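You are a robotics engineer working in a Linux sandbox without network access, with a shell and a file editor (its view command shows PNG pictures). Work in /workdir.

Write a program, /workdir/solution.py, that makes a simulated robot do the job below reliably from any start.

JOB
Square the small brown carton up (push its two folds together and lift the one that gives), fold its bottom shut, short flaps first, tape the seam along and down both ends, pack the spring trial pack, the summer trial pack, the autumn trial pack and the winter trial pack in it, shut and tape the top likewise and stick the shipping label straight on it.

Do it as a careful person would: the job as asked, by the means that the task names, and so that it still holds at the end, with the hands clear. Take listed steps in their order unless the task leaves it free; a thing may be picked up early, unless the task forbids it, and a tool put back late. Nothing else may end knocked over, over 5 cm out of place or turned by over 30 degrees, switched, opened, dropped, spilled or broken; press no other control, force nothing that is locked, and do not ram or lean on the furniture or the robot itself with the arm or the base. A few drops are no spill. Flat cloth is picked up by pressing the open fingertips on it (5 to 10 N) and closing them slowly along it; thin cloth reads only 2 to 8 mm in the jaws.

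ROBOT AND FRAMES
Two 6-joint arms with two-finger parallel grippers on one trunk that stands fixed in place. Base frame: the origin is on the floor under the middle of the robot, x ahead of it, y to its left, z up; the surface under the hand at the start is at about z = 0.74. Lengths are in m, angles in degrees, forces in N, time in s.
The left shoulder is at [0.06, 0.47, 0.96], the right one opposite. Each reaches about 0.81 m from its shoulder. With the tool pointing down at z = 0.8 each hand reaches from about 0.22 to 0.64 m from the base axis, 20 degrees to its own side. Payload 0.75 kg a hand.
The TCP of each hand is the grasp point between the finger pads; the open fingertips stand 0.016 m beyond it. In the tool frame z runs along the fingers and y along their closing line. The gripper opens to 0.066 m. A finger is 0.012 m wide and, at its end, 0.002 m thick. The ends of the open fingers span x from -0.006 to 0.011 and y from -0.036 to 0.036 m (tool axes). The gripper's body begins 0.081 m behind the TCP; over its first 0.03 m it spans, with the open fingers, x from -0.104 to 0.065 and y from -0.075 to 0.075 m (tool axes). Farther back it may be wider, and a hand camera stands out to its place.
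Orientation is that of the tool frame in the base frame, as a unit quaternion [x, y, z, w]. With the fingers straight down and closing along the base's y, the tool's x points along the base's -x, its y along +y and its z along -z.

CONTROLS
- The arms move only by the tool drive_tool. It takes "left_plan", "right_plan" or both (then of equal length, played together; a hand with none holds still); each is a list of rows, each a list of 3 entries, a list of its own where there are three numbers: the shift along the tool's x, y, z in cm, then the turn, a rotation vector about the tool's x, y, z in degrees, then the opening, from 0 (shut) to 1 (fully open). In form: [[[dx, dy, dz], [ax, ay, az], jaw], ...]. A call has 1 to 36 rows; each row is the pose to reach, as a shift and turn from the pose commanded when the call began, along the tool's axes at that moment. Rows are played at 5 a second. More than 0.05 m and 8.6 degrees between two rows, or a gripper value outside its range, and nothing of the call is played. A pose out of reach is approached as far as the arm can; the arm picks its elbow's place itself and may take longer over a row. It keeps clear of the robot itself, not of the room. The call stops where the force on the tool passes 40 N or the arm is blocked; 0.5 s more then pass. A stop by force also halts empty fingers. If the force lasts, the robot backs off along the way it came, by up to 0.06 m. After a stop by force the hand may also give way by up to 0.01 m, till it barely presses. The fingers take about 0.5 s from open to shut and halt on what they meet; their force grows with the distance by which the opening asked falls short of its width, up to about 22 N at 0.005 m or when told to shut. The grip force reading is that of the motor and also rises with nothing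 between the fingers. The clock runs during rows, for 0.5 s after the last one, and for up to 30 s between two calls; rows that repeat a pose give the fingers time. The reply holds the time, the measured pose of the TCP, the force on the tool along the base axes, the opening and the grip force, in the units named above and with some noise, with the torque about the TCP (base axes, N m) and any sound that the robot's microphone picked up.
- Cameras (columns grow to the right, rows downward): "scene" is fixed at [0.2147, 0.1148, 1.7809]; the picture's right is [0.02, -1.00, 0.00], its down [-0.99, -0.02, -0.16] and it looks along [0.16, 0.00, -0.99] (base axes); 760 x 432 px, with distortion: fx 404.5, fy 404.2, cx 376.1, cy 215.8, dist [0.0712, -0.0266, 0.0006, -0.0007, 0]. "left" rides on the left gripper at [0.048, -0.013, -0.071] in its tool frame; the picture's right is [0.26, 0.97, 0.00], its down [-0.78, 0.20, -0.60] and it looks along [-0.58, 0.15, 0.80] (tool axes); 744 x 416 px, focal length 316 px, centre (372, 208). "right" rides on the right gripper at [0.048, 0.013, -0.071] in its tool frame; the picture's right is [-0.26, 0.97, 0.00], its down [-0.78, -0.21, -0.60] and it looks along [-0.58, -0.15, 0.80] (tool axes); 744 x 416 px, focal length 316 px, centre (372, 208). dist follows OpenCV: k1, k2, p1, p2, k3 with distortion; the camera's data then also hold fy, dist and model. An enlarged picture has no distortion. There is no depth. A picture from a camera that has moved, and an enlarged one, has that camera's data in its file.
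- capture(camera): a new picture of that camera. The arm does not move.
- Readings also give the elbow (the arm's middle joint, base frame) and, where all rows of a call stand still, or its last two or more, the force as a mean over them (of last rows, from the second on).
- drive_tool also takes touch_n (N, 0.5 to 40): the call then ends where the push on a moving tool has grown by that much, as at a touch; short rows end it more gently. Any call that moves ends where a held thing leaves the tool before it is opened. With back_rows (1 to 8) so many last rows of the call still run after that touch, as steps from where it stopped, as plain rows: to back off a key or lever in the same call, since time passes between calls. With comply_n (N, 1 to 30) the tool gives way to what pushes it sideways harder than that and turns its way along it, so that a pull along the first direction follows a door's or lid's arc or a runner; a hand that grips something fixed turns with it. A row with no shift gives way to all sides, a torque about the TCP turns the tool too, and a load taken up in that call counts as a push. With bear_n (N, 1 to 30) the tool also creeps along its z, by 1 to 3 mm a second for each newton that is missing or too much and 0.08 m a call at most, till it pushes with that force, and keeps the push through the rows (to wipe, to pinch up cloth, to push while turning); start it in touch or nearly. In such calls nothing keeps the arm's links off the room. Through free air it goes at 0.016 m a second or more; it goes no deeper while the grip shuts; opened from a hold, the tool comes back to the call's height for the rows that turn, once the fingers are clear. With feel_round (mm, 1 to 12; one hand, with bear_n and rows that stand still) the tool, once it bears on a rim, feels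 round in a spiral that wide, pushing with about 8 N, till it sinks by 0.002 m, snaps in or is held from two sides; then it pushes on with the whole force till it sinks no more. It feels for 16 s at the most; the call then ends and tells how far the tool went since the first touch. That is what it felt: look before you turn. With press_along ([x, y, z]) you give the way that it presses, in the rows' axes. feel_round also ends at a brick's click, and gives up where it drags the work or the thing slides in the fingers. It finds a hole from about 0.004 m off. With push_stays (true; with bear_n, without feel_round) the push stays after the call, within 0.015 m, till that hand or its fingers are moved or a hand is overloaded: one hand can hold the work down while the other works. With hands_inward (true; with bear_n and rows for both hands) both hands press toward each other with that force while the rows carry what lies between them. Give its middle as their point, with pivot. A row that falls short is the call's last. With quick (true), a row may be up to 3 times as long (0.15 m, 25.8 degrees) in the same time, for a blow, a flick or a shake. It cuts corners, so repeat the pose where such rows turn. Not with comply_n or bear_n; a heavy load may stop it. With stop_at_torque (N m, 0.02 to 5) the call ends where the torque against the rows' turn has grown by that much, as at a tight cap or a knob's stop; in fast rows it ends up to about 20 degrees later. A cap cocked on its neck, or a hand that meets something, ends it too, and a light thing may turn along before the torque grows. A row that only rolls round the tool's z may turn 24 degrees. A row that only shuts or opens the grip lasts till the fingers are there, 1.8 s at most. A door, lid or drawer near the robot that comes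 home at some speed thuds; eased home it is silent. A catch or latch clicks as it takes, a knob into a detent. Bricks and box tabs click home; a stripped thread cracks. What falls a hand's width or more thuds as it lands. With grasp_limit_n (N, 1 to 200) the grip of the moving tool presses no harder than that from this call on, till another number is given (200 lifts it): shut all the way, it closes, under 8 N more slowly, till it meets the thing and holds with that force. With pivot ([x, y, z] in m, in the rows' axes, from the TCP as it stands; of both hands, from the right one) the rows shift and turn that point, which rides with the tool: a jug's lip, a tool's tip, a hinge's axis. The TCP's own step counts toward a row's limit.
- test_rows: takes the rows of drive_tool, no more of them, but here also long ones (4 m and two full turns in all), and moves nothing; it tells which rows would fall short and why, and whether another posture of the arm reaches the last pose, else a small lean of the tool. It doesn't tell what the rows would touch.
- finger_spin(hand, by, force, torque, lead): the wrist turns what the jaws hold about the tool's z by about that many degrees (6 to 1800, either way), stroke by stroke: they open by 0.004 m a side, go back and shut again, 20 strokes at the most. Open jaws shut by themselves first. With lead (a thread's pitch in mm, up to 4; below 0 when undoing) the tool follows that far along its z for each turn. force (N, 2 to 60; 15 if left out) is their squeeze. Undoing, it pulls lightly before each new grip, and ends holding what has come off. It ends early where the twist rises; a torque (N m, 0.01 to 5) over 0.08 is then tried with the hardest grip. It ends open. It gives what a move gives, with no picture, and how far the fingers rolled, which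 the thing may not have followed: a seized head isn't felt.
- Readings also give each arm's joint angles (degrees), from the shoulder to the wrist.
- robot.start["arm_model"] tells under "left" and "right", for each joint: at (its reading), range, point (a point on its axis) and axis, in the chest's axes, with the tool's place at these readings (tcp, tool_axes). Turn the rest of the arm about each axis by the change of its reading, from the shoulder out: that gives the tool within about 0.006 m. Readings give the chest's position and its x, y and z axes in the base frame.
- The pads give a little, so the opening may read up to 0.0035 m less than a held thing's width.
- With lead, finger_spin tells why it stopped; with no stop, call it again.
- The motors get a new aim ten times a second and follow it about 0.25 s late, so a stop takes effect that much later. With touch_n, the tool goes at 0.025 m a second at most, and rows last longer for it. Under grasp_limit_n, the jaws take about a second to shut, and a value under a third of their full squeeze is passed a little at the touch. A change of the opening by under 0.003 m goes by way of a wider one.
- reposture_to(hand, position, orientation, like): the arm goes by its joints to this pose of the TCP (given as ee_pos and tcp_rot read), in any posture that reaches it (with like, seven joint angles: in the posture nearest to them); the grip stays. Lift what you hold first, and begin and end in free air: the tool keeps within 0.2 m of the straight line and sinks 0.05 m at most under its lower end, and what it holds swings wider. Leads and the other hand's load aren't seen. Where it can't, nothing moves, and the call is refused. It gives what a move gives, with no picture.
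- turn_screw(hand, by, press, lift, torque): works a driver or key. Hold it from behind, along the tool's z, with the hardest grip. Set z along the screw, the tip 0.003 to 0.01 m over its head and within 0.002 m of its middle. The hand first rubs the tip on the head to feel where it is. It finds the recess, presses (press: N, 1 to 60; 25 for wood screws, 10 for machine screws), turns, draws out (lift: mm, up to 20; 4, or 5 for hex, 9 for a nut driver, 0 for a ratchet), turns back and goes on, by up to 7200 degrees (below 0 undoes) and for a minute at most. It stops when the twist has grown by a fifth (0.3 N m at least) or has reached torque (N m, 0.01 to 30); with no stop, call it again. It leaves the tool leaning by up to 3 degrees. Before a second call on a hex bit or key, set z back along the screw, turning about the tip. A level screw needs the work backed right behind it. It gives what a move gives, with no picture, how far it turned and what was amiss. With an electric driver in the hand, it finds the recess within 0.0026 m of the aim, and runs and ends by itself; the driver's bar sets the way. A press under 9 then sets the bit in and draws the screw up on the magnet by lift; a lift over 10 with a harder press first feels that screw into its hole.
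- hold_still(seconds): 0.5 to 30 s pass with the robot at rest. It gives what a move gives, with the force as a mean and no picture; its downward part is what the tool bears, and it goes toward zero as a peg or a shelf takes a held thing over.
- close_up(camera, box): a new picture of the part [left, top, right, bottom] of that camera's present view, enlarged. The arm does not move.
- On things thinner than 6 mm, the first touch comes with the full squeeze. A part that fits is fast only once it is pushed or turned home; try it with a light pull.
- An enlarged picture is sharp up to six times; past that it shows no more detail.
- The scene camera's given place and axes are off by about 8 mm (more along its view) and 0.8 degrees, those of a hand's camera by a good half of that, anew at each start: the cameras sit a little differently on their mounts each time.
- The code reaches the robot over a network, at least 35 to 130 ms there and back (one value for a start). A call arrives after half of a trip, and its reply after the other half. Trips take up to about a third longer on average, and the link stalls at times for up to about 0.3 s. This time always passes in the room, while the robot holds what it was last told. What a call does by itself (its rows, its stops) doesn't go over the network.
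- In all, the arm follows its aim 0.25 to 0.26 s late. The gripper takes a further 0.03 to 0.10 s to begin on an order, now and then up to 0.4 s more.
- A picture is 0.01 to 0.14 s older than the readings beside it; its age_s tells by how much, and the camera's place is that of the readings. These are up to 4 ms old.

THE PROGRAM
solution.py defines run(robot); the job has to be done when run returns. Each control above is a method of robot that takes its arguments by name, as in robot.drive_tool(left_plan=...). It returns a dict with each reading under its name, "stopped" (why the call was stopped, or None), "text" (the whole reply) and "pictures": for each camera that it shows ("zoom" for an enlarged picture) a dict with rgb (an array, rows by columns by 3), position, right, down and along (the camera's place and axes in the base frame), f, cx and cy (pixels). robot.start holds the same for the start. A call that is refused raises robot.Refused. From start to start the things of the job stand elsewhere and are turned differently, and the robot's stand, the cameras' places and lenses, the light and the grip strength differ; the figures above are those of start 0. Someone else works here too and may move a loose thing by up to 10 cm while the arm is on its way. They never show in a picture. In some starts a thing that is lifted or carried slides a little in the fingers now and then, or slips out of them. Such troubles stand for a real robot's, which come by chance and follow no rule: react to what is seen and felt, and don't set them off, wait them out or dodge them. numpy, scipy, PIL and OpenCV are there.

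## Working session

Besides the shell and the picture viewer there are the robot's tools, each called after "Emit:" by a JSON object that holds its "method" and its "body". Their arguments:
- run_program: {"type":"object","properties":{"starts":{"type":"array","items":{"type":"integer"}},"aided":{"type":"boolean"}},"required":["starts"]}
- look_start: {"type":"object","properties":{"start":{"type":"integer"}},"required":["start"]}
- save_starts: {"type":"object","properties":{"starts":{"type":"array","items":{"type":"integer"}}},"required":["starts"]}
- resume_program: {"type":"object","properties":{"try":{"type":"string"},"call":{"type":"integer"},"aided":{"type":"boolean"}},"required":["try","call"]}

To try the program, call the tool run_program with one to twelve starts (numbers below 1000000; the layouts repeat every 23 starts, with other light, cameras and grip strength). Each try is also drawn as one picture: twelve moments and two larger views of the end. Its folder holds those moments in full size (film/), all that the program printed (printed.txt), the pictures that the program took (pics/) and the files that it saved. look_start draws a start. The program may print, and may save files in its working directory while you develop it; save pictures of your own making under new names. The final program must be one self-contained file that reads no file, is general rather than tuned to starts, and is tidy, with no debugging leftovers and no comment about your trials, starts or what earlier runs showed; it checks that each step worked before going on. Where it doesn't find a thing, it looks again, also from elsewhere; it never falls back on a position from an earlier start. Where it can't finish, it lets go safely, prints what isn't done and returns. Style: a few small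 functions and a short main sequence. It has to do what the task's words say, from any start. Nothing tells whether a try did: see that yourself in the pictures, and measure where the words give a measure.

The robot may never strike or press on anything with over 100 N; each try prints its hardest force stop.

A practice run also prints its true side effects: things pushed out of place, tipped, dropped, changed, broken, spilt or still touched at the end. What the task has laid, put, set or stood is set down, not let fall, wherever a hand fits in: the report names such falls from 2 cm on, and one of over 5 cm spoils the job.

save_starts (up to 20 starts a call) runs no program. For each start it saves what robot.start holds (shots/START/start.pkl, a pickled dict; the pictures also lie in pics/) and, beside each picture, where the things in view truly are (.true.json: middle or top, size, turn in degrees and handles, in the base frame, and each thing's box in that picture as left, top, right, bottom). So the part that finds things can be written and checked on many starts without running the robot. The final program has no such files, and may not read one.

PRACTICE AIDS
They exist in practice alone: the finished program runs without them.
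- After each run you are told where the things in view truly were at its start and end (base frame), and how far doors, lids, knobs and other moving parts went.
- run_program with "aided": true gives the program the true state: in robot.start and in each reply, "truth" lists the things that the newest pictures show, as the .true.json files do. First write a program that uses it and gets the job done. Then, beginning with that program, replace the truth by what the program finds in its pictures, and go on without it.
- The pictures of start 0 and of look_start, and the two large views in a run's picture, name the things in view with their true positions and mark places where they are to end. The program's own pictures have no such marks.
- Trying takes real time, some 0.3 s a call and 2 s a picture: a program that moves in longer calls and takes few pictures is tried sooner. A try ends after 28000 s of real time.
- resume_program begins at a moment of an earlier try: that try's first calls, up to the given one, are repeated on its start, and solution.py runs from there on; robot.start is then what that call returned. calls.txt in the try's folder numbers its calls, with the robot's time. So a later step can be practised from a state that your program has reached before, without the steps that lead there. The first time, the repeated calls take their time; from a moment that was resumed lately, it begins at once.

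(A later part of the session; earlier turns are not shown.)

```bash
cd /workdir; cat src/core.py src/things.py src/rig.py src/main.py
```

```text
import re

import cv2
import numpy as np
from scipy.optimize import least_squares
from scipy.spatial.transform import Rotation

SIDES = ("left", "right")
TABLE = 0.74
TIP = 0.016                      # fingertips beyond the TCP
JAW = 0.066                      # widest opening
LIMITS = np.array([[-175, 175], [-104, 70], [2, 178], [-175, 175], [-105, 126], [-175, 175]], float)
UPPER, CRANK, FORE, HAND = 0.3059, 11.23, 0.3, 0.2
X, Y, Z = np.eye(3)
STIFF = np.radians([68, 320, 300, 120, 200, 1000])       # of the joints, in N m per degree
EASY = np.array([0, 0, 90, 0, 60, 0.0])


class Failed(Exception):
    """A step of the job cannot be done."""


class Stopped(Failed):
    """A move has ended early."""


class Slipped(Failed):
    """What a hand carried has left it."""


# ---------------------------------------------------------------- geometry

def unit(v):
    v = np.asarray(v, float)
    return v / np.linalg.norm(v)


def wrap(a, period=360.0):
    return (a + period / 2) % period - period / 2


def sind(a):
    return np.sin(np.radians(a))


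def cosd(a):
    return np.cos(np.radians(a))


def heading(v):
    return float(np.degrees(np.arctan2(v[1], v[0])))


def shift(*p):
    T = np.eye(4)
    T[:3, 3] = p[0] if len(p) == 1 else p
    return T


def turn(axis, angle, about=(0, 0, 0)):
    T = np.eye(4)
    T[:3, :3] = cv2.Rodrigues(unit(axis) * np.radians(angle))[0]
    T[:3, 3] = np.asarray(about, float) - T[:3, :3] @ about
    return T


def rotvec(T):
    return Rotation.from_matrix(T[:3, :3]).as_rotvec(degrees=True)


def twist(v):
    """Pose from a shift (m) and a rotation vector (degrees)."""
    T = shift(v[:3])
    T[:3, :3] = cv2.Rodrigues(np.radians(np.asarray(v[3:6], float)))[0]
    return T


def inv(T):
    return np.linalg.inv(T)


def apply(T, points):
    return np.asarray(points, float) @ T[:3, :3].T + T[:3, 3]


def tool(p, z, x=None, y=None):
    """Pose at p with its z axis along z and its x (or y) axis as near as may be to the one given."""
    z = unit(z)
    y = unit(np.cross(z, x)) if y is None else unit(np.cross(z, np.cross(y, z)))
    T = shift(p)
    T[:3, :3] = np.column_stack([np.cross(y, z), y, z])
    return T


def finger(p, toward, lean, roll=0.0):
    """Fingertips at p, pointing down and leaning toward a heading; at no roll the hand's camera is underneath."""
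    return shift(p) @ turn(Z, toward) @ turn(Y, 180 - lean) @ turn(Z, roll) @ shift(0, 0, -TIP)


def place(x, y, yaw=0.0, z=TABLE):
    return shift(x, y, z) @ turn(Z, yaw)


def numbers(T):
    return [T[0, 3], T[1, 3], heading(T[:3, 0])]


def lifted(T, height):
    return shift(0, 0, height) @ T


def close(A, B, distance, angle):
    return np.linalg.norm(A[:2, 3] - B[:2, 3]) < distance and abs(wrap(heading(A[:3, 0]) - heading(B[:3, 0]))) < angle


# -------------------------------------------------------------- kinematics

def mirror(side):
    return 1.0 if side == "right" else -1.0


def shoulder(side):
    return np.array([0.06, -0.47 * mirror(side), 0.96])


def links(side, q):
    """Frames of the elbow, the wrist and the TCP for joint angles q."""
    s = mirror(side)
    elbow = shift(shoulder(side)) @ turn(Z, s * q[0]) @ turn(Y, q[1]) @ shift(UPPER * sind(CRANK), 0, UPPER * cosd(CRANK))
    wrist = elbow @ turn(Y, q[2] - 90) @ shift(FORE, 0, 0) @ turn(X, s * q[3]) @ turn(Y, q[4])
    return elbow, wrist, wrist @ turn(X, s * q[5]) @ shift(HAND, 0, 0) @ turn(Y, 90)


def joints(side, T, near):
    """Joint angles for the pose T that continue from the angles near; None if it is too far away."""
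    s = mirror(side)
    w = T[:3, 3] - HAND * T[:3, 2] - shoulder(side)
    d = np.linalg.norm(w)
    if not 0.05 < d < UPPER + FORE - 0.002:
        return None
    yaw = heading(w)
    lean = heading([w[2], np.hypot(w[0], w[1])]) - np.degrees(np.arccos((UPPER**2 + d * d - FORE**2) / (2 * UPPER * d)))
    pitch = lean + 90 - np.degrees(np.arccos((UPPER**2 + FORE**2 - d * d) / (2 * UPPER * FORE)))
    M = turn(Y, -pitch) @ turn(Z, -yaw) @ T @ turn(Y, -90)
    a, b, c = heading([-M[2, 0], M[1, 0]]), np.degrees(np.arccos(np.clip(M[0, 0], -1, 1))), heading([M[0, 2], M[0, 1]])
    options = [np.array([s * yaw, lean - CRANK, pitch + 90 - lean + CRANK,
                         near[3] + wrap(s * a + k - near[3]), -b if k else b, near[5] + wrap(s * c + k - near[5])])
               for k in (0, 180)]
    return min(options, key=lambda q: np.abs(q - near).sum())


def posture(side, T, flipped=False):
    """Joint angles for the pose T with the wrist bent the usual way, or the other way."""
    q = joints(side, T, np.zeros(6))
    if q is not None and (q[4] < 0) != flipped:
        q[3:] = wrap(q[3] + 180), -q[4], wrap(q[5] + 180)
    return q


def margin(q):
    """Degrees to the nearest joint limit."""
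    return -99.0 if q is None else float(min((q - LIMITS[:, 0]).min(), (LIMITS[:, 1] - q).min()))


def yielding(side, q, force, point=(0, 0, 0)):
    """By how many degrees the soft joints have to be aimed off for a point of the tool to exert this force."""
    J = np.array([apply(links(side, q + d)[2], point) - apply(links(side, q)[2], point) for d in 0.01 * np.eye(6)]) / 0.01
    return np.degrees(J) @ force / STIFF


def give(side, q, force):
    """How far the aim has to lie beyond the TCP for the soft arm to exert this force."""
    return 100 * (links(side, q + yielding(side, q, force) / 100)[2] - links(side, q)[2])[:3, 3]


def biased(side, T, bias, near):
    """Where the tool is if the joints are turned by the bias from the angles that give the pose T."""
    q = joints(side, T, near)
    q = near if q is None else q
    return links(side, q + bias)[2] @ inv(links(side, q)[2]) @ T


def between(A, B, step, angle, count=None):
    """Poses from A (left out) to B: a straight line, the fingers swinging the shortest way while they roll."""
    axis = np.cross(A[:3, 2], B[:3, 2])
    swing = heading([A[:3, 2] @ B[:3, 2], np.linalg.norm(axis)])
    axis = axis if swing > 1e-6 else X
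    roll = heading((turn(axis, swing) @ A)[:3, :3].T @ B[:3, 0])
    n = count or int(max(1, np.ceil(np.linalg.norm(B[:3, 3] - A[:3, 3]) / step), np.ceil(np.hypot(swing, roll) / angle)))
    poses = []
    for t in np.arange(1, n + 1) / n:
        T = turn(axis, swing * t) @ A @ turn(Z, roll * t)
        T[:3, 3] = A[:3, 3] + t * (B[:3, 3] - A[:3, 3])
        poses.append(T)
    return poses


def follow(side, poses, q):
    """The least margin to the joint limits along the poses, and the joint angles at their end."""
    worst = 99.0
    for T in poses:
        p = joints(side, T, q)
        worst = min(worst, margin(p))
        q = q if p is None else p
    return worst, q


# ------------------------------------------------------------------ things

LENGTH, WIDTH, HEIGHT, FLAP, BOARD = 0.22, 0.15, 0.101, 0.075, 0.0035
HINGE = (0.1118, 0.0768)               # from the carton's middle to the hinges of its short and its long flaps
UPRIGHT, UPSIDE_DOWN = HEIGHT + 0.004, HEIGHT + FLAP + 0.001       # heights of the upper hinges, where the carton's frame is
OPEN, FOLDED, SHUT = "open", "folded", "shut"
PACKS = ("spring", "summer", "autumn", "winter")
PACK = np.array([0.052, 0.09, 0.04])
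LABEL = (0.114, 0.076)
FEEDER = np.array([0.12, 0.118, 0.075])
BODY = np.array([[x, y * side, z] for side in (-1, 0, 1) for x, y, z in (                # corners of the gripper's body
    (0.015, 0.075, -0.068), (-0.015, 0.075, -0.068), (0.068, 0.03, -0.065), (0.045, 0.03, -0.05), (-0.104, 0.02, -0.09), (-0.06, 0.02, -0.09))])
PRONGS = np.array([[x, side * (0.0404 - 0.44 * z), z] for side in (-1, 1) for x in (-0.012, 0.014)       # outsides of the open fingers
                   for z in (0.0145, -0.005, -0.02, -0.035, -0.05)])
HANDLE, ROLLER = np.array([-0.078, -0.024, 0]), np.array([0.106, -0.06, 0])     # from the middle of the gun's roll
GUN_WEIGHT = 5.0


# ------------------------------------------------------------------ motion

def lowest(T):
    """Height of the lowest point of a hand."""
    return apply(T, np.vstack([BODY, TIP * Z]))[:, 2].min()


class Rig:
    """The robot, moved by true poses in the base frame."""

    def __init__(self, robot):
        self.robot, self.last, self.load = robot, robot.start, None
        self.bias = {s: np.zeros(6) for s in SIDES}       # true joint angles less their readings
        self.rest = {s: finger([0.27, -0.43 * mirror(s), 1.02], 0, 10) for s in SIDES}
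        self.sent = {s: self.reading(s) for s in SIDES}
        self.jaw = {s: float(np.clip(round(self.width(s) / JAW, 1), 0, 1)) for s in SIDES}

    @property
    def aim(self):
        return {s: self.true(s, T) for s, T in self.sent.items()}

    def true(self, side, T):
        return biased(side, T, self.bias[side], self.angles(side))

    def reading(self, side):
        T = shift(self.last[side + "_ee_pos"])
        T[:3, :3] = Rotation.from_quat(self.last[side + "_tcp_rot"]).as_matrix()
        return T

    def pose(self, side):
        return self.true(side, self.reading(side))

    def angles(self, side):
        return np.delete(np.array(self.last[side + "_joint angles"], float), 2)

    def width(self, side):
        return self.last[side + "_gripper_width"]

    def force(self, side):
        return np.array(self.last[side + "_ft_force"])

    def legs(self, side, ways, step, angle):
        """Start, end, number of rows and opening for each of the ways: a pose, an opening, both, or None to wait."""
        A, jaw, q, legs = self.sent[side], self.jaw[side], self.angles(side), []
        for way in ways:
            B, jaw = way if isinstance(way, tuple) else (None, jaw if way is None else way) if np.ndim(way) == 0 else (way, jaw)
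            if B is not None:
                worst, q = follow(side, between(A, B, 0.03, 7), q); self.warn(side, worst, B, q)
            B = A if B is None else biased(side, B, -self.bias[side], q)
            legs.append((A, B, len(between(A, B, step, angle)), jaw))
            A = B
        return legs

    def warn(self, *a):
        pass

    def move(self, left=None, right=None, step=0.03, angle=7.0, **options):
        """Take one or both hands through their ways, in step with each other. Returns False if stopped early."""
        plans = {s: w if isinstance(w, list) else [w] for s, w in zip(SIDES, (left, right)) if w is not None}
        count = max(len(w) for w in plans.values())
        legs = {s: self.legs(s, w + [None] * (count - len(w)), step, angle) for s, w in plans.items()}
        rows = {s: [] for s in plans}
        for k in range(count):
            n = max(legs[s][k][2] for s in plans)
            for s in plans:
                A, B, _, jaw = legs[s][k]
                rows[s] += [(T, jaw) for T in between(A, B, step, angle, n)]
        total = len(next(iter(rows.values())))
        size = int(np.ceil(total / np.ceil(total / 36)))
        return all(self.play({s: r[k:k + size] for s, r in rows.items()}, options) for k in range(0, total, size))

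    def go(self, side, *ways, **options):
        return self.move(**{side: list(ways)}, **options)

    def glide(self, jaw=None, rate=8.0, **goals):
        """Go through free air to a goal (pose, joint angles) for one or both hands, turning all joints evenly."""
        starts = {s: joints(s, self.aim[s], self.angles(s)) for s in goals}
        starts = {s: self.angles(s) if q is None else q for s, q in starts.items()}
        if any(margin(q) < 0 for _, q in goals.values()):
            raise Failed("a pose is out of reach")
        count = max(np.abs(q - starts[s]).max() / rate for s, (_, q) in goals.items())
        for _ in range(2):
            count, paths = int(count + 1), {}
            for s, (T, q) in goals.items():
                path = [links(s, p)[2] for p in np.linspace(starts[s], q, count + 1)]
                paths[s] = [lifted(P, max(0, min(lowest(path[0]), lowest(T)) - lowest(P))) for P in path[:-1]] + [T]
            count *= max([1] + [len(between(A, B, 0.0042, 0.79)) / 10 for path in paths.values() for A, B in zip(path, path[1:])])
        self.move(**{s: [(T, self.jaw[s] if jaw is None else jaw) for T in path[1:]] for s, path in paths.items()}, step=0.045, angle=8.3)

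    def fly(self, left=None, right=None, jaw=None, flipped=False):
        self.glide(jaw, **{s: (T, posture(s, T, flipped)) for s, T in zip(SIDES, (left, right)) if T is not None})

    def play(self, rows, options):
        plans = {}
        for s, r in rows.items():
            steps = [(inv(self.sent[s]) @ T, jaw) for T, jaw in r]
            plans[s + "_plan"] = [[(100 * D[:3, 3]).tolist(), rotvec(D).tolist(), float(jaw)] for D, jaw in steps]
        self.last = self.robot.drive_tool(**plans, **options)
        text, why = self.last["text"], self.last["stopped"]
        stopped, before = "out of reach" in text or why, self.aim
        for s, r in rows.items():
            self.sent[s], self.jaw[s] = self.reached(s, r) if stopped else r[-1]
        if stopped and "row's line" not in text:
            self.sent.update({s: self.reading(s) for s in (SIDES if why else rows)})
        short = np.array(re.findall(r"row (\d+): [^;]*; short by ([\d.]+) m and ([\d.]+) degrees", text), float).reshape(-1, 3)
        if why and "held thing left" in why:
            if self.load and "(%s hand" % self.load[0] in why:
                load, self.load = self.load[1], None
                raise Slipped(load + " has slipped out of the fingers")
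            return self.resume(rows, int(re.search(r"row (\d+)", why).group(1)) - 1, before, options)
        if len(short) and not why and (short[:, 1:] < [0.012, 7]).all() and short[0, 0] > (len(r) > 1):
            return short[0, 0] == len(r) or self.resume(rows, int(short[0, 0]), {}, options)
        if stopped and not options.get("touch_n"):
            raise Stopped(why or "a pose is out of reach")
        return not stopped

    def resume(self, rows, done, others, options):
        rest = {s: [(self.true(s, T), jaw) for T, jaw in r[done:] or r[-1:]] for s, r in rows.items()}
        return self.move(**{**others, **rest}, **options)

    def reached(self, side, rows):
        """The point of the rows' path nearest to where the tool stopped."""
        now, A, near = self.reading(side), self.sent[side], []
        for B, jaw in rows:
            near += [(T, jaw) for T in [A] + between(A, B, 0.001, 0.5)]
            A = B
        return min(near, key=lambda r: np.linalg.norm(r[0][:3, 3] - now[:3, 3]) + 0.002 * np.linalg.norm(rotvec(inv(r[0]) @ now)))

    def look(self, camera, box=None):
        if box is None:
            return self.robot.capture(camera=camera)["pictures"][camera]
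        return self.robot.close_up(camera=camera, box=box)["pictures"]["zoom"]

    def repose(self, side, T, q):
        """Go to a pose by the joints, ending in the posture nearest to the joint angles q."""
        T = biased(side, T, -self.bias[side], q)
        self.last = self.robot.reposture_to(hand=side, position=T[:3, 3].tolist(), like=np.insert(q, 2, 0).tolist(),
                                            orientation=Rotation.from_matrix(T[:3, :3]).as_quat().tolist())
        self.sent[side] = T


def run(robot):
    rig = Rig(robot)
    eye = Eye(rig)
    for done, (_, step, *arguments) in enumerate(STEPS):
        try:
            persist(rig, eye, step, *arguments)
        except (Failed, robot.Refused):
            print("Not done: " + ", ".join(dict.fromkeys(what for what, *_ in STEPS[done:])) + ".")
            return
    print("The carton is packed, taped and labelled.")
```

```bash
cd /workdir; diff tmp/src_098/job.py src/job.py; cat src/dev.py src/aided.py; cat b.sh; cat tmp/w4.py tmp/w3.py
```

```text
63a64,79
> def drawn_up(side, T, height, reach=0.48):
>     """The pose T lifted, and drawn in to within this reach of the shoulder."""
>     away = (T[:3, 3] - shoulder(side)) * [1, 1, 0]
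>     return shift(height * Z - unit(away) * max(0, np.linalg.norm(away) - reach)) @ T
> 
> 
> def set_down(rig):
>     """Lower what is carried until the hand sinks no further; one touch alone may be the joints' friction."""
>     side, rig.load = rig.load[0], None
>     for _ in range(5):
>         height = rig.pose(side)[2, 3]
>         feel(rig, side, (TABLE - height) * Z, 8)
>         if height - rig.pose(side)[2, 3] < 0.006:
>             return
> 
> 
67,68c83
<         side, rig.load = rig.load[0], None
<         feel(rig, side, (TABLE - rig.pose(side)[2, 3]) * Z, 8)
---
>         set_down(rig)
287c302
<     rig.go("left", lifted(rig.aim["left"], 0.09), step=0.025)
---
>     rig.go("left", drawn_up("left", rig.aim["left"], 0.09), step=0.025)
672,673c687
<     rig.load, away = ("right", "the tape gun"), (T[:3, 3] - shoulder("right")) * [1, 1, 0]
<     high = shift(0.2 * Z - unit(away) * max(0, np.linalg.norm(away) - 0.4)) @ T
---
>     rig.load, high = ("right", "the tape gun"), drawn_up("right", T, 0.2, 0.4)
698d711
<         self.stuck = 0                                                    # lengths of tape heard to unroll since it last tore
707,710d719
<     def go(self, T, step):
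<         self.rig.go("right", T, step=step, angle=6)
<         self.stuck += len(re.findall(r"\brip\b", self.rig.last["text"]))
< 
714c723
<             self.go(self.pose(self.sag + [u, 0, z], pitch), step); self.note()
---
>             self.rig.go("right", self.pose(self.sag + [u, 0, z], pitch), step=step, angle=6); self.note()
739c748,749
<         self.go(biased("right", T, yielding("right", q, -force * self.B[:3, :3] @ normal, apply(self.held, ROLLER)), q), 0.008)
---
>         bent = yielding("right", q, -force * self.B[:3, :3] @ normal, apply(self.held, ROLLER))
>         rig.go("right", biased("right", T, bent, q), step=0.008, angle=6)
749c759,760
<         """Roll along the top or an end wall, from one place on it to another."""
---
>         """Roll along the top or an end wall, from one place on it to another; returns how often the tape is heard to unroll."""
>         force, heard = 12.0, 0
754c765,768
<                 self.press(0.125 * normal + t * Z, pitch, normal, 12)
---
>                 self.press(0.125 * normal + t * Z, pitch, normal, force)
>                 force = np.clip(force + 0.5 * (10 - self.rig.force("right") @ self.B[:3, :3] @ normal), 12, 17)
>             heard += len(re.findall(r"\brip\b", self.rig.last["text"]))
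>         return heard
797,801c811,815
<         gun.to(0.16, 0.035, 15, step=0.02)
<         gun.to(0.155, -0.02, 30, step=0.02)
<         gun.to(0.141, -0.056, 30, 1)
<         gun.tape(X, 30, -0.056, -0.002)
<         gun.to(0.137, 0.028, 22)
---
>         gun.to(0.16, 0.035, 20, step=0.02)
>         gun.to(0.155, -0.02, 42, step=0.02)
>         gun.to(0.141, -0.056, 42, 1)
>         heard = gun.tape(X, 42, -0.056, -0.002) - upright(gun.B)          # upright, it starts on the bottom's tape
>         gun.to(0.137, 0.028, 30)
803c817
<         if gun.stuck > 1:
---
>         if heard > 2:
806,807c820
<     gun.tape(Z, -10, 0.1, 0.012)
<     if gun.stuck < 5:
---
>     if gun.tape(Z, -10, 0.1, 0.012) < 3:
894c907
<     L = eye.box(SHUT)[0] @ shift(0, 0.028, BOARD / 2)
---
>     L = eye.box(SHUT)[0] @ shift(0, 0.026, BOARD / 2)
898c911
<     L = eye.label_on(B @ shift(0, 0.028, BOARD / 2))
---
>     L = eye.label_on(B @ shift(0, 0.026, BOARD / 2))


# ================= development only
import pickle, time, os, sys, json, copy, glob
np.set_printoptions(precision=4, suppress=True, linewidth=200)
LOG=open('log.txt','a') if os.path.basename(os.path.dirname(os.getcwd()))=='runs' else sys.stdout
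def log(*a):
    print(*a,file=LOG); LOG.flush()
def print(*a,**k):
    import builtins; builtins.print(*a,**k)
    if not k and LOG is not sys.stdout: log('PRINT',*a)
class Spy:
    def __init__(s,robot):
        s.g=None; s.eye=None; s.r=robot; s.start=robot.start; s.Refused=robot.Refused; s.n=0; s.truth={}; s.now={}; s.note(robot.start)
    def note(s,r):
        if 'truth' in r:
            s.now={t['name'].replace('small brown carton','C').strip():t for t in r['truth']}
            s.truth.update(s.now)
    def __getattr__(s,name):
        f=getattr(s.r,name)
        def call(**kw):
            if s.g is not None and s.n: snap(s.g,str(s.n))
            r=f(**kw); s.n+=1; s.note(r)
            lines=[l for l in r['text'].split('\n') if not l.strip().startswith(('clock','left_','right_','chest','left j','right j','stops so far')) and l.strip() and 'times; it has' not in l and not (l.startswith('heard: rip') and 'snap' not in l)]
            if (r.get('stopped') and 'as much as was asked' not in r['stopped']) or (not r.get('stopped') and lines and name not in('capture','close_up')): log('  #%d %s:'%(s.n,name),str(r.get('stopped') or '')[:90],'|',' / '.join(l[:200] for l in lines if l not in str(r.get('stopped')) and str(r.get('stopped')) not in l))
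            if name in('capture','close_up') and s.eye is not None:
                pic=dict(r['pictures']['zoom' if name=='close_up' else kw['camera']]); pic['rgb']=cv2.imencode('.png',pic['rgb'],[cv2.IMWRITE_PNG_COMPRESSION,1])[1]
                fr=sys._getframe(1); tags=[]
                while fr and len(tags)<1:
                    if fr.f_code.co_name not in('look','view','hand_view','find','area','search','from_above','<lambda>'): tags.append(fr.f_code.co_name)
                    fr=fr.f_back
                os.makedirs('data',exist_ok=True)
                pickle.dump(dict(tag=tags[0],camera=kw['camera'],pic=pic,now=s.now,truth=dict(s.truth),last={a:b for a,b in s.g.last.items() if a not in('pictures','truth')},bias=s.g.bias,eye=eye_state(s.eye)),open('data/%04d_%s_%s.pkl'%(s.n,tags[0],kw['camera'] if name=='capture' or kw['camera']!='scene' else 'zoom'),'wb'))
            return r
        return call
Rig.warn=lambda s,side,worst,B,q: worst<0 and log('  LIMIT',side,round(worst,1),B[:3,3],q.round(0))
def eye_state(e):
    d={k:v for k,v in e.__dict__.items() if k!='rig'}
    if 'whole' in d: d['whole']={k:v for k,v in d['whole'].__dict__.items() if k not in('rgb','light','chroma','hidden')}
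    return d
def show(g,h,tag=''):
    P=g.pose(h); A=g.aim[h]
    log(tag,h[0],'#%d t%.0f'%(g.robot.n,g.last['clock']),'p',P[:3,3],'e',((P-A)[:3,3]*1000).round(0),rotvec(P@inv(A)).round(1),'F',g.force(h),'M',g.last[h+'_moment'],'w',g.width(h),'q',g.angles(h).round(0))
def snap(g,name):
    os.makedirs('ck',exist_ok=True)
    d={k:v for k,v in g.__dict__.items() if k!='robot'}
    d['last']={k:v for k,v in d['last'].items() if k!='pictures'}; d['aim']=g.aim
    pickle.dump((d,eye_state(g.robot.eye) if g.robot.eye else None,g.robot.n,g.robot.truth),open('ck/%s.pkl'%name,'wb'))
def begin(robot,run=None,name=None):
    spy=Spy(robot)
    if run is None:
        g=Rig(spy); eye=Seen(g); g.k=0; g.task=''
    else:
        d,e,n,truth=pickle.load(open(sorted(glob.glob('/workdir/runs/%s*/ck/%s.pkl'%(run,name)),key=len)[0],'rb')); d.pop('aim'); g=Rig.__new__(Rig); g.__dict__.update(d); g.robot=spy; spy.n=n; spy.truth={**truth,**spy.truth}
        eye=Seen.__new__(Seen); eye.__dict__.update(e); eye.rig=g; w=View.__new__(View); w.__dict__.update(e['whole']); eye.whole=w
        log('resumed at',n,'clock',g.last['clock'],robot.start.get('clock'))
    spy.g=g; spy.eye=eye; return g,eye
def CF(g):
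    t=g.robot.truth
    if 'C' in g.robot.now or 'C inside' not in g.robot.now:
        c=t['C']; return shift(c['centre'][0],c['centre'][1],0.74)@turn(Z,c['yaw'])
    c=t['C inside']; return shift(c['top'][0],c['top'][1],0.74)@turn(Z,c['yaw'])@shift(0,0.045,0)
def twall(g):
    t=g.robot.now
    for k in('C left wall','C right wall'):
        if k in t: return t[k]['now']
    if 'C back wall' in t: return 180-t['C back wall']['now']
    return g.robot.truth['C left wall']['now']
def BF(g):
    t=g.robot.now
    if 'C' in t:
        c=t['C']; up=c['centre'][2]>0.83; a=twall(g)
        return place(c['centre'][0],c['centre'][1],c['yaw'],0.917 if up else 0.845)@shift(0.075*cosd(a),0.0768*sind(a) if up else -0.0768*sind(a),0)
    t=t.get('C inside') or g.robot.truth['C inside']
    return place(t['top'][0],t['top'][1],t['yaw'],0.917 if t['top'][2]>0.88 else 0.845)
def tflaps(g):
    up=BF(g)[2,3]>0.88; w='bottom' if up else 'top'
    return [round(g.robot.truth.get('C %s %s flap'%(n,w),{}).get('now',0)) for n in ('front' if up else 'back','back' if up else 'front','left','right')]
def TP(g,name):
    t=g.robot.truth[name]; return place(t['centre'][0],t['centre'][1],t['yaw'])
def GF(g):
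    t=g.robot.truth['red tape gun']; return place(t['centre'][0],t['centre'][1],t['yaw'],0.769)@shift(0.036,0.008,0)
def gun_true(g):
    t=g.robot.truth['red tape gun']; c=np.array(t['centre']); d=np.array(t['handles'][0])-c
    y=(g.pose('right')@inv(holding(45)))[:3,1]
    A=tool(c,d,y=y); R=tool([-0.036,-0.008,0],[-0.0943,-0.0167,0],y=Y)
    return A@inv(R)
def dump(g,*keys):
    for k,v in sorted(g.robot.now.items()):
        if k.startswith(keys or 'C'): log('   ',k,{a:b for a,b in v.items() if a not in('name','box','moves','shut_open','handles','size')})
def variant(options):
    import fcntl
    with open('/workdir/tmp/counter','a+') as f:
        fcntl.flock(f,fcntl.LOCK_EX); f.seek(0); n=len(f.read()); f.write('x')
    v=options[n%len(options)]; log('VARIANT',v,time.strftime('%H:%M:%S')); return v
class Dry:
    """kinematic stand-in for the robot"""
    Refused=Exception; n=0
    def __init__(s,aim=None,q=None):
        s.aim=aim or {h:finger([0.27,-0.43*mirror(h),1.02],0,10) for h in SIDES}; s.q=q or {h:joints(h,s.aim[h],np.array([0,0,90,0,60,0.])) for h in SIDES}
        s.w={h:0.066 for h in SIDES}; s.t=0; s.verbose=False; s.start=s.reply()
    def reply(s):
        r={'clock':s.t,'text':'','stopped':None,'pictures':{}}
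        for h in SIDES:
            r.update({h+'_ee_pos':s.aim[h][:3,3].tolist(),h+'_tcp_rot':Rotation.from_matrix(s.aim[h][:3,:3]).as_quat().tolist(),h+'_joint angles':np.insert(s.q[h],2,0).tolist(),h+'_gripper_width':s.w[h],h+'_ft_force':[0,0,0],h+'_moment':[0,0,0]})
        return r
    def drive_tool(s,**kw):
        out=''
        for h in SIDES:
            rows=kw.get(h+'_plan')
            if not rows: continue
            n=len(rows)
            A=s.aim[h]; worst=99; fast=0; low=99
            for d,a,j in rows:
                T=A@twist([*(np.array(d)/100),*a]); q=joints(h,T,s.q[h]); worst=min(worst,margin(q))
                if q is not None: fast=max(fast,np.abs(q-s.q[h]).max()); s.q[h]=q; low=min(low,q[2])
            s.aim[h]=T; s.w[h]=j*JAW
            out+=' %s m%.0f f%.0f e%.0f %s'%(h[0],worst,fast,low,s.q[h].round(0).astype(int))
        s.t+=n/5+0.5; print('  dry t%.0f'%s.t,out); return s.reply()
    def reposture_to(s,hand,position,orientation,like):
        T=shift(position); T[:3,:3]=Rotation.from_quat(orientation).as_matrix(); s.aim[hand]=T; s.q[hand]=joints(hand,T,np.delete(like,2)); print('  repose',hand,s.q[hand].round(0)); return s.reply()
    def capture(s,**k): return s.reply()
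    close_up=hold_still=capture
def dry(): return Rig(Dry())
def diff(A,B,period=360): return '(%.0f %.0f %.1f)'%(*(1000*(A-B)[:2,3]),wrap(heading(A[:3,0])-heading(B[:3,0]),period))
def safe(f):
    def h(*a,**k):
        try: f(*a,**k)
        except (KeyError,IndexError) as e: log('   (no truth)',repr(e))
    return h
def at3(T): return '%.3f %.3f %.0f'%tuple(numbers(T))
class Seen(Eye):
    """the real eye, with its answers logged beside the truth"""
    def watch(s,f,report,*a,**k):
        t=time.process_time()
        try: r=f(s,*a,**k)
        except Failed:
            log('  NOT SEEN',f.__name__,'#%d'%s.rig.robot.n,'match %.2f'%getattr(s,'match',0)); raise
        if not s.rig.robot.truth: report=lambda g,r: ' '.join([str(x) for x in a if isinstance(x,str)]+[at3(x) if np.shape(x)==(4,4) else str(np.round(x,3 if np.abs(x).max()<1 else 0)) if not isinstance(x,(bool,np.bool_)) else str(x) for x in (r if isinstance(r,tuple) else (r,))])
        safe(lambda: log('  %s #%d'%(f.__name__,s.rig.robot.n),report(s.rig,r),'m%.2f'%getattr(s,'match',0),'%.1fs'%(time.process_time()-t)))(); return r
    def tube(s,**k): return s.watch(Eye.tube,lambda g,r:'%s a%.0f true a%.0f err %s'%(at3(r[0]),r[1],twall(g),diff(r[0],CF(g))),**k)
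    def box(s,*a): return s.watch(Eye.box,lambda g,r:'%s %s f%s true %s w%.0f t%s err %s'%(a[0],at3(r[0]),np.round(r[1]).astype(int),tflaps(g),twall(g),g.robot.now.get('C',{}).get('tilt'),diff(r[0],BF(g))),*a)
    def pack(s,n): return s.watch(Eye.pack,lambda g,r:'%s %s %s err %s tilt %s'%(n,at3(r[0]),'' if (r[1]==PACK).all() else r[1],diff(r[0],TP(g,n+' trial pack'),180),g.robot.truth[n+' trial pack']['tilt']),n)
    def gun(s): return s.watch(Eye.gun,lambda g,r:'%s err %s'%(at3(r),diff(r,GF(g))))
    def held_gun(s,G,B): return s.watch(Eye.held_gun,lambda g,r:'swing %.1f lat %.0f true %.0f tilt %.0f'%(r[1],1000*apply(inv(B)@r[0],ROLLER)[1],1000*apply(inv(BF(g))@gun_true(g),ROLLER)[1],np.degrees(r[0][2,2])),G,B)
    def label(s): return s.watch(Eye.label,lambda g,r:'%s err %s'%(at3(r),diff(r,TP(g,'shipping label')@turn(Z,90),180)))
    def in_carton(s,n): return s.watch(Eye.in_carton,lambda g,r:'%s %s at %s tilt %s'%(n,r,apply(inv(BF(g)),g.robot.truth[n+' trial pack']['centre']).round(3),g.robot.truth[n+' trial pack']['tilt']),n)
    def find_edge(s):
        Eye.find_edge(s); log('  edge %.3f'%s.edge,'cam',s.whole.camera[:3,3],'rest',s.rig.rest['right'][:2,3])
    def trim_wrist(s,side):
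        Eye.trim_wrist(s,side); log('  bias',side,s.rig.bias[side].round(1))
    @safe
    def note(s,tag,gun=None):
        g=s.rig; t=g.robot.truth
        if not NOTES or not t: return
        F=[g.force(h).round(0).astype(int) for h in SIDES]
        if tag=='grasp': s.view(gun_shape(GF(g)),0.05); log('    grasp',apply(inv(GF(g)),g.pose('right')[:3,3])-HANDLE,g.width('right')); return
        if not isinstance(tag,str): s.view(tube_shape(*s.lying),0.06); log('   ',tag,'#%d'%g.robot.n,round(twall(g)),at3(CF(g)),*F); return
        s.view(block(s.standing,[0.24,0.2,0]),0.06); B=BF(g); x=''
        if gun: G=inv(B)@gun_true(g); x='roller %s phi %.0f read %s'%(apply(G,ROLLER).round(3),heading([-G[2,0],-G[0,0]]),gun.now().round(3))
        elif 'label' in g.task:
            l=t['shipping label']; x='label %s %s %s'%(apply(inv(B),l['centre']).round(3),round(wrap(l['yaw']+90-heading(B[:3,0]))),l['tilt'])
        log('   ',tag,'#%d'%g.robot.n,at3(B),tflaps(g),*F,x)
NOTES=1
def roller_note(s,p=None,error=None):
    g=s.rig; x=''; mm=lambda v:re.sub(' +',' ',str((1000*np.array(v)).round().astype(int)))
    rip='rip' in re.findall(r'\w+',g.last['text'])
    if NOTES<2 and not rip: return
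    if NOTES>2 and g.robot.truth:
        g.robot.eye.view(block(s.B,[0.24,0.2,0]),0.06); G=inv(BF(g))@gun_true(g); x='true %s phi %.0f'%(mm(apply(G,ROLLER)),heading([-G[2,0],-G[0,0]]))
    log('   #%d'%g.robot.n,*(('want',mm(p),'err',mm(error)) if p is not None else ()),'read',mm(s.now()),x,'F',(s.B[:3,:3].T@g.force('right')).round().astype(int),'RIP' if rip else '')
Roller.note=roller_note
def job(robot,run=None,ck=None,stop=None,tries=4,notes=1,skip=()):
    global NOTES; NOTES=notes
    g,eye=begin(robot,run,ck)
    for k,(what,step,*a) in list(enumerate(STEPS))[g.k:stop]:
        if k in skip: continue
        g.task=what; g.k=k; snap(g,'s%d'%k); log('==',k,what,'call',g.robot.n,'t',g.last['clock'])
        try: persist(g,eye,step,*a,tries=tries)
        except (Failed,robot.Refused) as e: log('GAVE UP',what,e); return g,eye
    g.k=k+1; snap(g,'s%d'%(k+1)); log('FINISHED call',g.robot.n,'t',g.last['clock']); return g,eye
def guarded(f):
    import traceback
    try: f()
    except Exception as e: log('CRASH',repr(e)[:300],' < '.join('%s:%d'%(t.name,t.lineno) for t in traceback.extract_tb(e.__traceback__)[::-1][:8]))
#!/bin/bash
# build solution.py for an experiment: b.sh 'job(robot,...)'
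cd /workdir; rm -f tmp/counter; cat src/core.py src/things.py src/rig.py $(ls src/eye.py 2>/dev/null) src/job.py src/dev.py src/aided.py > solution.py; printf "def run(robot):\n    guarded(lambda: $1)\n" >> solution.py; python3 -m py_compile solution.py && date
import re,glob,sys
for r in sorted(glob.glob('runs/%s_*'%sys.argv[1])):
    rows=[]; 
    for l in open(r+'/log.txt'):
        m=re.match(r'   #(\d+) want \[ *(-?\d+) +(-?\d+) +(-?\d+)\].*read \[ *(-?\d+) +(-?\d+) +(-?\d+)\] true \[ *(-?\d+) +(-?\d+) +(-?\d+)\] phi (-?\d+) F \[ *(-?\d+)',l)
        if m and m.group(2)==sys.argv[2]: rows.append((list(map(int,m.groups())),'RIP' in l))
        elif rows and 'heard' not in l:
            print(r[5:8],r[14:],' '.join('%d/%d/%d/%d%s'%(abs(v[4]),v[8]-v[5],v[10],abs(v[11]),'*' if k else '') for v,k in rows)); rows=[]
import re,glob,sys
for r in sorted(glob.glob('runs/%s_*'%sys.argv[1])):
    out=''; state=None; F=[]; U=[]
    for l in open(r+'/log.txt'):
        m=re.match(r'   #(\d+) (want \[ *(-?\d+) +(-?\d+) +(-?\d+)\])?',l)
        if 'snap' in l and state: out+='s'
        if l.startswith('==') and 'taping' in l: out+='\n  '+l.split()[4]; state=None
        if l.startswith('PRINT tape'): out+=' !'+l[21:40]; state=None
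        if m:
            rd=re.search(r'read \[ *(-?\d+) +(-?\d+) +(-?\d+)\].*F \[ *(-?\d+)',l)
            if state=='wall' and m.group(3)!='125' and F: out+='(u%d F%d)'%(sorted(U)[len(U)//2],sorted(F)[len(F)//2]); F=[]; U=[]
            if m.group(3)=='125':
                if state!='wall': out+='\n     #%s R '%m.group(1)
                state='wall'; out+= 'r' if 'RIP' in l else '.'; F.append(int(rd.group(4))); U.append(int(rd.group(1)))
            elif m.group(3)=='-125':
                if state!='far': out+=' L '
                state='far'; out+= 'r' if 'RIP' in l else '.'
            elif m.group(3):
                if state!='top': out+=' T '
                state='top'; out+= 'r' if 'RIP' in l else '.'
            elif 'RIP' in l: out+='+'
        if l.startswith('  wall'): out+=' '+l.split()[1][0]+l.split()[2]
    print(r[14:],out)
```

```bash
cd /workdir; ls runs | tail -50 | tr '\n' ' '; echo; python3 tmp/w3.py 099; echo; python3 tmp/w3.py 098; df -h /workdir | tail -1
```

```text
095_start241 095_start245 095_start247 095_start252 096_start230 096_start231 096_start233 096_start234 096_start236 096_start238 096_start239 096_start242 096_start243 096_start244 096_start246 096_start252 097_start231 097_start233 097_start234 097_start236 097_start238 097_start239 097_start242 097_start244 097_start246 097_start252 098_start253 098_start254 098_start255 098_start256 098_start257 098_start258 098_start259 098_start260 098_start261 098_start262 098_start263 098_start264 099_start242 099_start255 099_start265 099_start266 099_start267 099_start268 099_start269 099_start270 099_start271 099_start272 099_start273 099_start274 
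242 
  bottom
     #250 R .........(u96 F8).........(u88 F7) T r.rr.r.r.rr..r.rr.r.r L r....s.... l#####################........... r####............................ !tape does not run d
     #381 R .........(u87 F8).........(u82 F6) T .......... !tape does not stick
     #483 R .........(u95 F8).........(u82 F7) T .......... !tape does not stick
     #572 R .........(u86 F8).........(u81 F6) T .......... !tape does not stick
255 
  bottom
     #264 R .........(u100 F8).........(u88 F8)+ T ...r.rr.r.r.r.r.r.rr.+ L rr.....s.. l############################.... r#####........................... !tape does not run d
     #396 R .........(u101 F9).........(u84 F7) T .......... !tape does not stick
     #491 R .........(u99 F8).........(u79 F6) T .......... !tape does not stick
     #578 R .........(u101 F8).........(u83 F7) T .......... !tape does not stick
265 
  bottom
     #241 R ..rr.r.r.(u107 F9) T ..rr.r.r.r.r.r.rr.r.r L r......r.s l########################........ r#########################.......
  top
     #512 R r.srr..r.r(u111 F10) T ..rr.r.r.r.r.rr.r.r.r L r.....rsr.s l#########################....... r################################
266 
  bottom
     #250 R ...rr..rr(u112 F9) T ..r.rr.r.r..rr.r.r.rr L rr...r...s l##################.............. r###########################.....
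  top
     #617 R r.srr..r.r(u109 F9) T ..r.rr.r.r.r.r.rr.r.r L r.....rsr.s l#######################......... r################################
267 
268 
  bottom
     #348 R .........(u95 F9).........(u84 F8) T .......... !tape does not stick
     #449 R ..r..r..r(u109 F9) T ..r.rr.r.r.r.r.rr..rr L r.r.r..r.s l################################ r############################....
  top
     #705 R .........(u97 F9).........(u121 F18) !tape gun does not s !tape gun has slippe
     #827 R .........(u93 F8).........(u87 F8) T .......... !tape does not stick
     #921 R .........(u95 F9).........(u90 F8) T .......... !tape does not stick
     #1015 R .........(u99 F9).........(u95 F9) T .......... !tape does not stick
269 
  bottom
     #243 R ..rr.r..s.(u98 F8) T r..rr.r.rr.r.r.r.r.rr L r....s.... l##################.............. r#########################.......
  top
     #547 R rrsrr.r.r.(u103 F9) T ..r.r.rr.r.r.r.rr.r.r L r.....rsrrs l..#####################......... r################################
270 
  bottom
     #237 R .........(u99 F8).........(u88 F7) T r.rr.r.r.r.r.rr.r.r.r L r....s.... l####################............ r#######......................... !tape does not run d
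     #370 R .........(u94 F7).........(u86 F7) T .......... !tape does not stick
     #470 R .........(u87 F7).........(u83 F7) T .......... !tape does not stick
     #566 R .........(u88 F8).........(u80 F7) T .......... !tape does not stick
271 
  bottom
     #233 R ...r.r..r(u114 F10) T r.rr.r.r.r.r.r.rr.r.r L rr..r...rs l.######################......... r#########################.......
  top
     #499 R r.rsr.r.r.(u114 F10) T r.rr.r.r.r.r.rr.r.r.r L r......rsrs l...###################.......... r################################
272 
273 
  bottom !tape gun has slippe
     #265 R .........(u96 F8).........(u84 F7)+ T ..r.rr.r.r.r.r.r.rr.r L r....s.... l######################.......... r####............................ !tape does not run d
     #400 R .........(u103 F9)+s.........(u88 F8) T r.rr.r.r.r.r.r.rr.r.r L r.....s... l######################.......... r####............................ !tape does not run d
     #529 R .........(u100 F9)+s.........(u87 F8)+ T ..rr.r.r.r.r.r.rr.r.r L r.....s... l.#####################.......... r####............................ !tape does not run d
     #658 R .........(u103 F9).........(u88 F8)+ T ..r.rr.r.r.r.r.rr.r.r L r.....s... l#############################... r####............................ !tape does not run d
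274 
  bottom
     #240 R ..r.r....(u102 F9).........(u93 F8) T r.r.rr.r.r.r..rr.rr.r L r.....r.s. l########################........ r###########################.....
  top
     #526 R r.r.....s.(u99 F8)r.......s.(u88 F8) T r.rr..rr.r.r.r.r.rr.rs L ......... l####................##.......... !tape does not run d
     #659 R r.......s.(u96 F9)r.......s.(u90 F8) T r.rr.r.r.r.r.r.rr.r.rs L ......... l.###...............###.......... !tape does not run d
     #794 R r.r.....s.(u100 F9)rr......s.(u89 F8) T r.rr.r.r.r.r.r.rr.r.rs L ......... l..##................###......... !tape does not run d
     #931 R r........s(u102 F9)r.......s.(u91 F8) T r.rr.r.r.r.r.r.rr.r.rs L r........ l.#################..###......... r########...............######### !tape does not run d

253 
  bottom
     #268 R r..r.r.r.(u106 F8) T ..r.rr.r.r.r.r.rr.r.r L rr....r.rs l############################.... r############################....
  top
     #537 R r.sr..r.r.(u106 F9) T ..r.rr.r.r.r.r.r.rr.r L r..r..rsr.s l######################.......... r################################
254 
  bottom
     #266 R ..r.r..r.(u107 F8) T r.r.rr.r.r.r.r.r.r.rr L rr...r..rs l############################.... r##########################......
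  top
     #599 R r.rsrr.r.r(u100 F8) T ..r.r.rr.r.r.r.r.rr.r L r.....rsr.s l################################ r################################
255 
  bottom
     #268 R ....r..r.(u101 F7)+ T ..rr.r.r.r.r.rr.r.r.r L r.....r..s l############################.... r#################...............
  top
     #595 R r........(u97 F7)s+ T ..rr.r.r.r.rr.r.r.r.r L r.....r.srs l#######################......... r#####.....................###### !tape does not run d
     #715 R r........(u98 F7)sr........(u95 F7)s T r.rr.r.r.r.r.rr.r.r.r L r.....rsr.s l..######################........ r####......................###### !tape does not run d
     #853 R r........(u98 F7)sr........(u94 F6)s T r.rr.r.r.r.r.rr.r.r.r L rs........ l..######################........ r#####..............############# !tape does not run d
256 
  bottom
     #277 R ..rr..r.r(u103 F8) T ..r.rr.r.r.r.r.rr.r.r L r......r.s l############################.... r########################........
  top
     #543 R r.srr..r.r(u102 F7) T ..rr.r.r.r.r.rr.r.r.r L r.....rsr.s l#########################....... r################################
257 
  bottom
     #262 R ...rr.r..(u107 F8)+ T ..r.r.rr.r..rr.r.r.rr L r......r.s l#########################....... r##########################......
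  top
     #524 R r.srr..r.r(u107 F9) T ..r.r.rr.r.r.r.r.rr.r L r......rsrs l##########################...... r################################
258 
  bottom
     #262 R ...r..r.r(u101 F7) T ..rr.r.r.r.r.r.rr.r.r L r.....r..s l##########################...... r############################....
  top
     #526 R r.rsr..r.r(u100 F7) T ..r.rr.r.r.r.r.rr.r.r L r.....rsr.+s l########################........ r################################
259 
  bottom
     #287 R ..rr..r.r(u103 F7) T ..r.r.rr.r.r.r.r.rr.r L r......r.s l.#############################.. r########################........
  top
     #567 R r.rsrr.r..(u106 F9)+ T ..r.rr.r.r.r.r.rr.r.r L r.....rsr.+s l.....######################..... r################################
260 
  bottom
     #261 R ..r.r..r.(u107 F9) T r.rr.r.r.r.r.r.rr.r.r L r.r.r...rs l###########################..... r##########################......
  top
     #544 R r.rsr.r.r.(u110 F10) T r.rr.r.r.r.r.r.rr.r.r L r.....rsr.s l######################.......... r################################
261 
  bottom
     #259 R ..r.r.r.r(u106 F8) T ..r.rr.r.r.r.r.r.rr.r L r.....r..s l########################........ r###########################.....
  top
     #524 R rrsr..r..r(u106 F8) T ..rr.r.r.r.r.r.rr.r.r L r.....rsr.s l##############################.. r################################
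262 
  bottom
     #256 R ...rr.r..(u100 F8)+ T ..rr.r.r.r.r.r.rr.r.r L r.....r..s l#########################....... r#####################...........
  top
     #541 R r.srr..r.r(u99 F7) T ..r.rr.r.r.r.r.rr.r.r L r.....rsr.+s l#####################........... r################################
263 
  bottom
     #244 R ...r.r.r.(u106 F9) T r.rr.r.r.r.r.r.rr.r.r L r.....r..s l#########################....... r#########################.......
  top
     #504 R r.rsrr..r.(u104 F9) T r.r.rr.r.r.r.r.rr.r.r L r....r..sr+s l#####################........... r################################
264 
  bottom
     #257 R ...r.r.r.(u107 F9) T r.rr.r.r.r.r.r.rr.r.r L r......r.s !tape gun has slippe
     #360 R ...rr..r.(u107 F9) T r.rr.r.r.r.r.rr.r.r.r L r.r..r..rs l#############################... r###########################.....
  top
     #617 R r.rsr.r.r.(u104 F9) T r.rr.r.r.r.r.rr.r.r.r L r.....rsr.s l#############################... r################################
/dev/vda        252G   15G   68G  18% /
```

```bash
cd /workdir; for r in 094 095 096 097; do python3 tmp/w4.py $r 125; done 2>&1 | cut -c1-220 | head -60
```

```text
094 21 110/0/22/8 110/0/21/6 110/2/21/6 109/1/21/6 109/2/20/6 109/2/20/4 109/2/20/3 109/2/20/7 109/0/20/2
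094 21 118/5/24/17 117/3/25/16 115/9/23/11 114/13/23/9 114/12/23/7* 114/13/23/7* 114/12/23/8 114/11/23/6 114/11/22/5*
094 21 118/-3/24/15 118/-3/24/17 118/-1/24/13 117/-1/23/12 116/-2/22/10* 116/-2/22/7* 115/0/21/9 115/-1/21/8 114/-1/21/5*
094 21 114/-1/22/15 114/-2/23/14 113/-1/22/11 112/-2/21/9* 112/-1/20/8* 111/-2/20/8 112/1/21/7 111/0/21/7* 111/-1/20/7
096 230 115/3/23/15* 109/4/20/9 107/3/19/8 106/2/20/8* 106/3/20/9 106/3/19/9* 106/3/20/8 76/1/34/4* 64/-2/34/1
096 230 111/4/21/13* 103/0/18/10* 102/0/17/8* 102/0/17/8* 102/0/17/8 102/2/17/8* 103/0/17/9 101/1/19/7* 72/0/32/1
096 231 113/2/23/15 110/1/21/9 108/2/21/9 108/1/21/8* 108/1/21/8* 108/0/21/8 108/0/21/8 107/2/21/8* 107/0/21/8
096 231 113/-1/23/16* 112/0/22/10 111/0/22/10* 111/0/22/10* 111/-1/22/9* 111/-1/22/10 111/0/22/10 110/0/21/10* 110/0/21/11
096 233 113/4/22/11 111/7/20/10 110/3/20/9 109/7/20/10* 109/6/20/8 109/3/20/8* 109/5/21/8 109/6/21/9 109/6/21/9*
096 233 112/2/22/15 108/1/20/8 107/-1/19/9 106/-2/20/9* 105/-3/19/9 105/-3/19/9* 105/0/19/8 105/-1/20/8* 104/0/19/8
096 233 113/1/21/13* 108/-2/19/9 105/-2/18/8* 105/-3/19/8* 105/-2/18/8* 105/-2/18/8 105/-2/18/7 105/-3/18/7* 105/-2/18/8
096 236 114/4/26/15 114/4/25/8 114/7/24/10* 114/6/24/10* 114/6/24/9 113/5/25/10 114/7/24/10* 114/7/24/10 113/6/24/11
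096 236 114/1/23/14* 112/-1/22/9 111/0/22/10* 111/0/22/9* 111/0/22/10* 111/-1/22/9 111/-1/22/9 110/0/21/10* 110/-1/22/9
096 239 115/-1/23/17 115/2/22/9 115/1/21/6* 115/2/21/5 115/3/21/3* 115/2/21/4 115/1/21/3 115/1/21/3* 115/1/21/4
096 239 114/-7/23/16 113/-4/23/10 113/-4/21/8* 113/-5/21/6 113/-5/21/6* 113/-4/21/6 112/-5/21/5 113/-4/21/5* 112/-5/21/4
096 239 111/-9/22/13 105/-11/19/9 103/-13/19/7 101/-13/19/6 101/-15/18/6 100/-17/18/6 100/-15/17/4 100/-17/18/4 69/-21/32/4
096 246 112/-4/22/13 108/-5/20/8 104/-8/19/7 104/-7/19/7 102/-11/19/7 102/-11/19/7 102/-10/19/7 101/-11/19/6 92/-15/22/7
096 252 114/5/23/15 110/4/21/9 107/1/20/9 107/0/21/9* 107/2/20/8* 107/3/20/9 106/1/20/8* 106/0/21/9 106/3/20/9
097 231 111/1/22/13 109/4/21/10 106/4/20/8 106/3/21/8* 105/3/20/7* 106/2/20/8 106/2/20/7 105/2/20/6* 104/3/20/7
097 233 111/4/22/13 109/4/20/9 107/3/19/8 107/3/20/7* 106/3/20/8* 106/3/20/9 106/3/20/8 106/3/20/8* 106/1/19/7
097 233 111/4/21/12 109/1/21/10 107/2/20/7 106/0/19/8* 106/1/20/8 106/3/20/7* 105/1/19/8 105/0/19/8* 105/0/19/7
097 234 113/7/22/13 108/4/20/9 106/5/19/8 106/5/19/9* 106/6/20/8 106/6/20/8 106/6/20/8 106/6/20/7* 106/7/19/8
097 236 113/3/24/14 113/4/24/10 113/3/24/8* 113/3/24/9 113/2/24/10* 113/4/24/9 113/5/24/9 113/5/24/8* 112/4/24/9
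097 238 111/-1/23/14* 110/-3/22/10 109/-3/22/9 109/-3/22/9* 109/-2/22/8 108/0/22/10 108/-3/22/8* 108/-1/22/8 88/-1/33/2*
097 239 105/-6/21/14 101/-7/19/7 97/-13/17/5 97/-12/18/7 97/-12/18/5 96/-13/17/6 95/-15/17/4 77/-17/32/1 67/-20/32/2
097 239 110/-3/22/15 106/-2/20/9 102/-9/19/7* 101/-9/18/6* 100/-10/19/6 99/-11/18/5 99/-12/18/5 99/-14/18/5 67/-21/31/1
097 242 110/1/23/14 102/-1/20/8 101/-1/20/7* 100/-1/20/7* 100/0/20/7 100/-1/20/7 100/-2/21/8* 99/-3/20/6 92/-7/23/5*
097 244 115/0/23/15 111/3/21/9 108/1/20/8 108/1/20/8* 107/-1/20/8* 106/-2/20/8 105/-2/20/7* 105/-3/20/8 103/-6/20/7
097 246 110/-10/22/10 106/-9/20/8 105/-12/20/7* 102/-14/19/9 101/-15/19/7 100/-17/19/7 100/-15/20/6 100/-17/18/6 70/-7/33/1
097 246 115/2/24/18 115/2/22/7 115/1/22/4* 114/4/22/4 114/3/22/3* 114/2/22/5 114/2/22/1 114/1/22/2* 114/2/22/4
```

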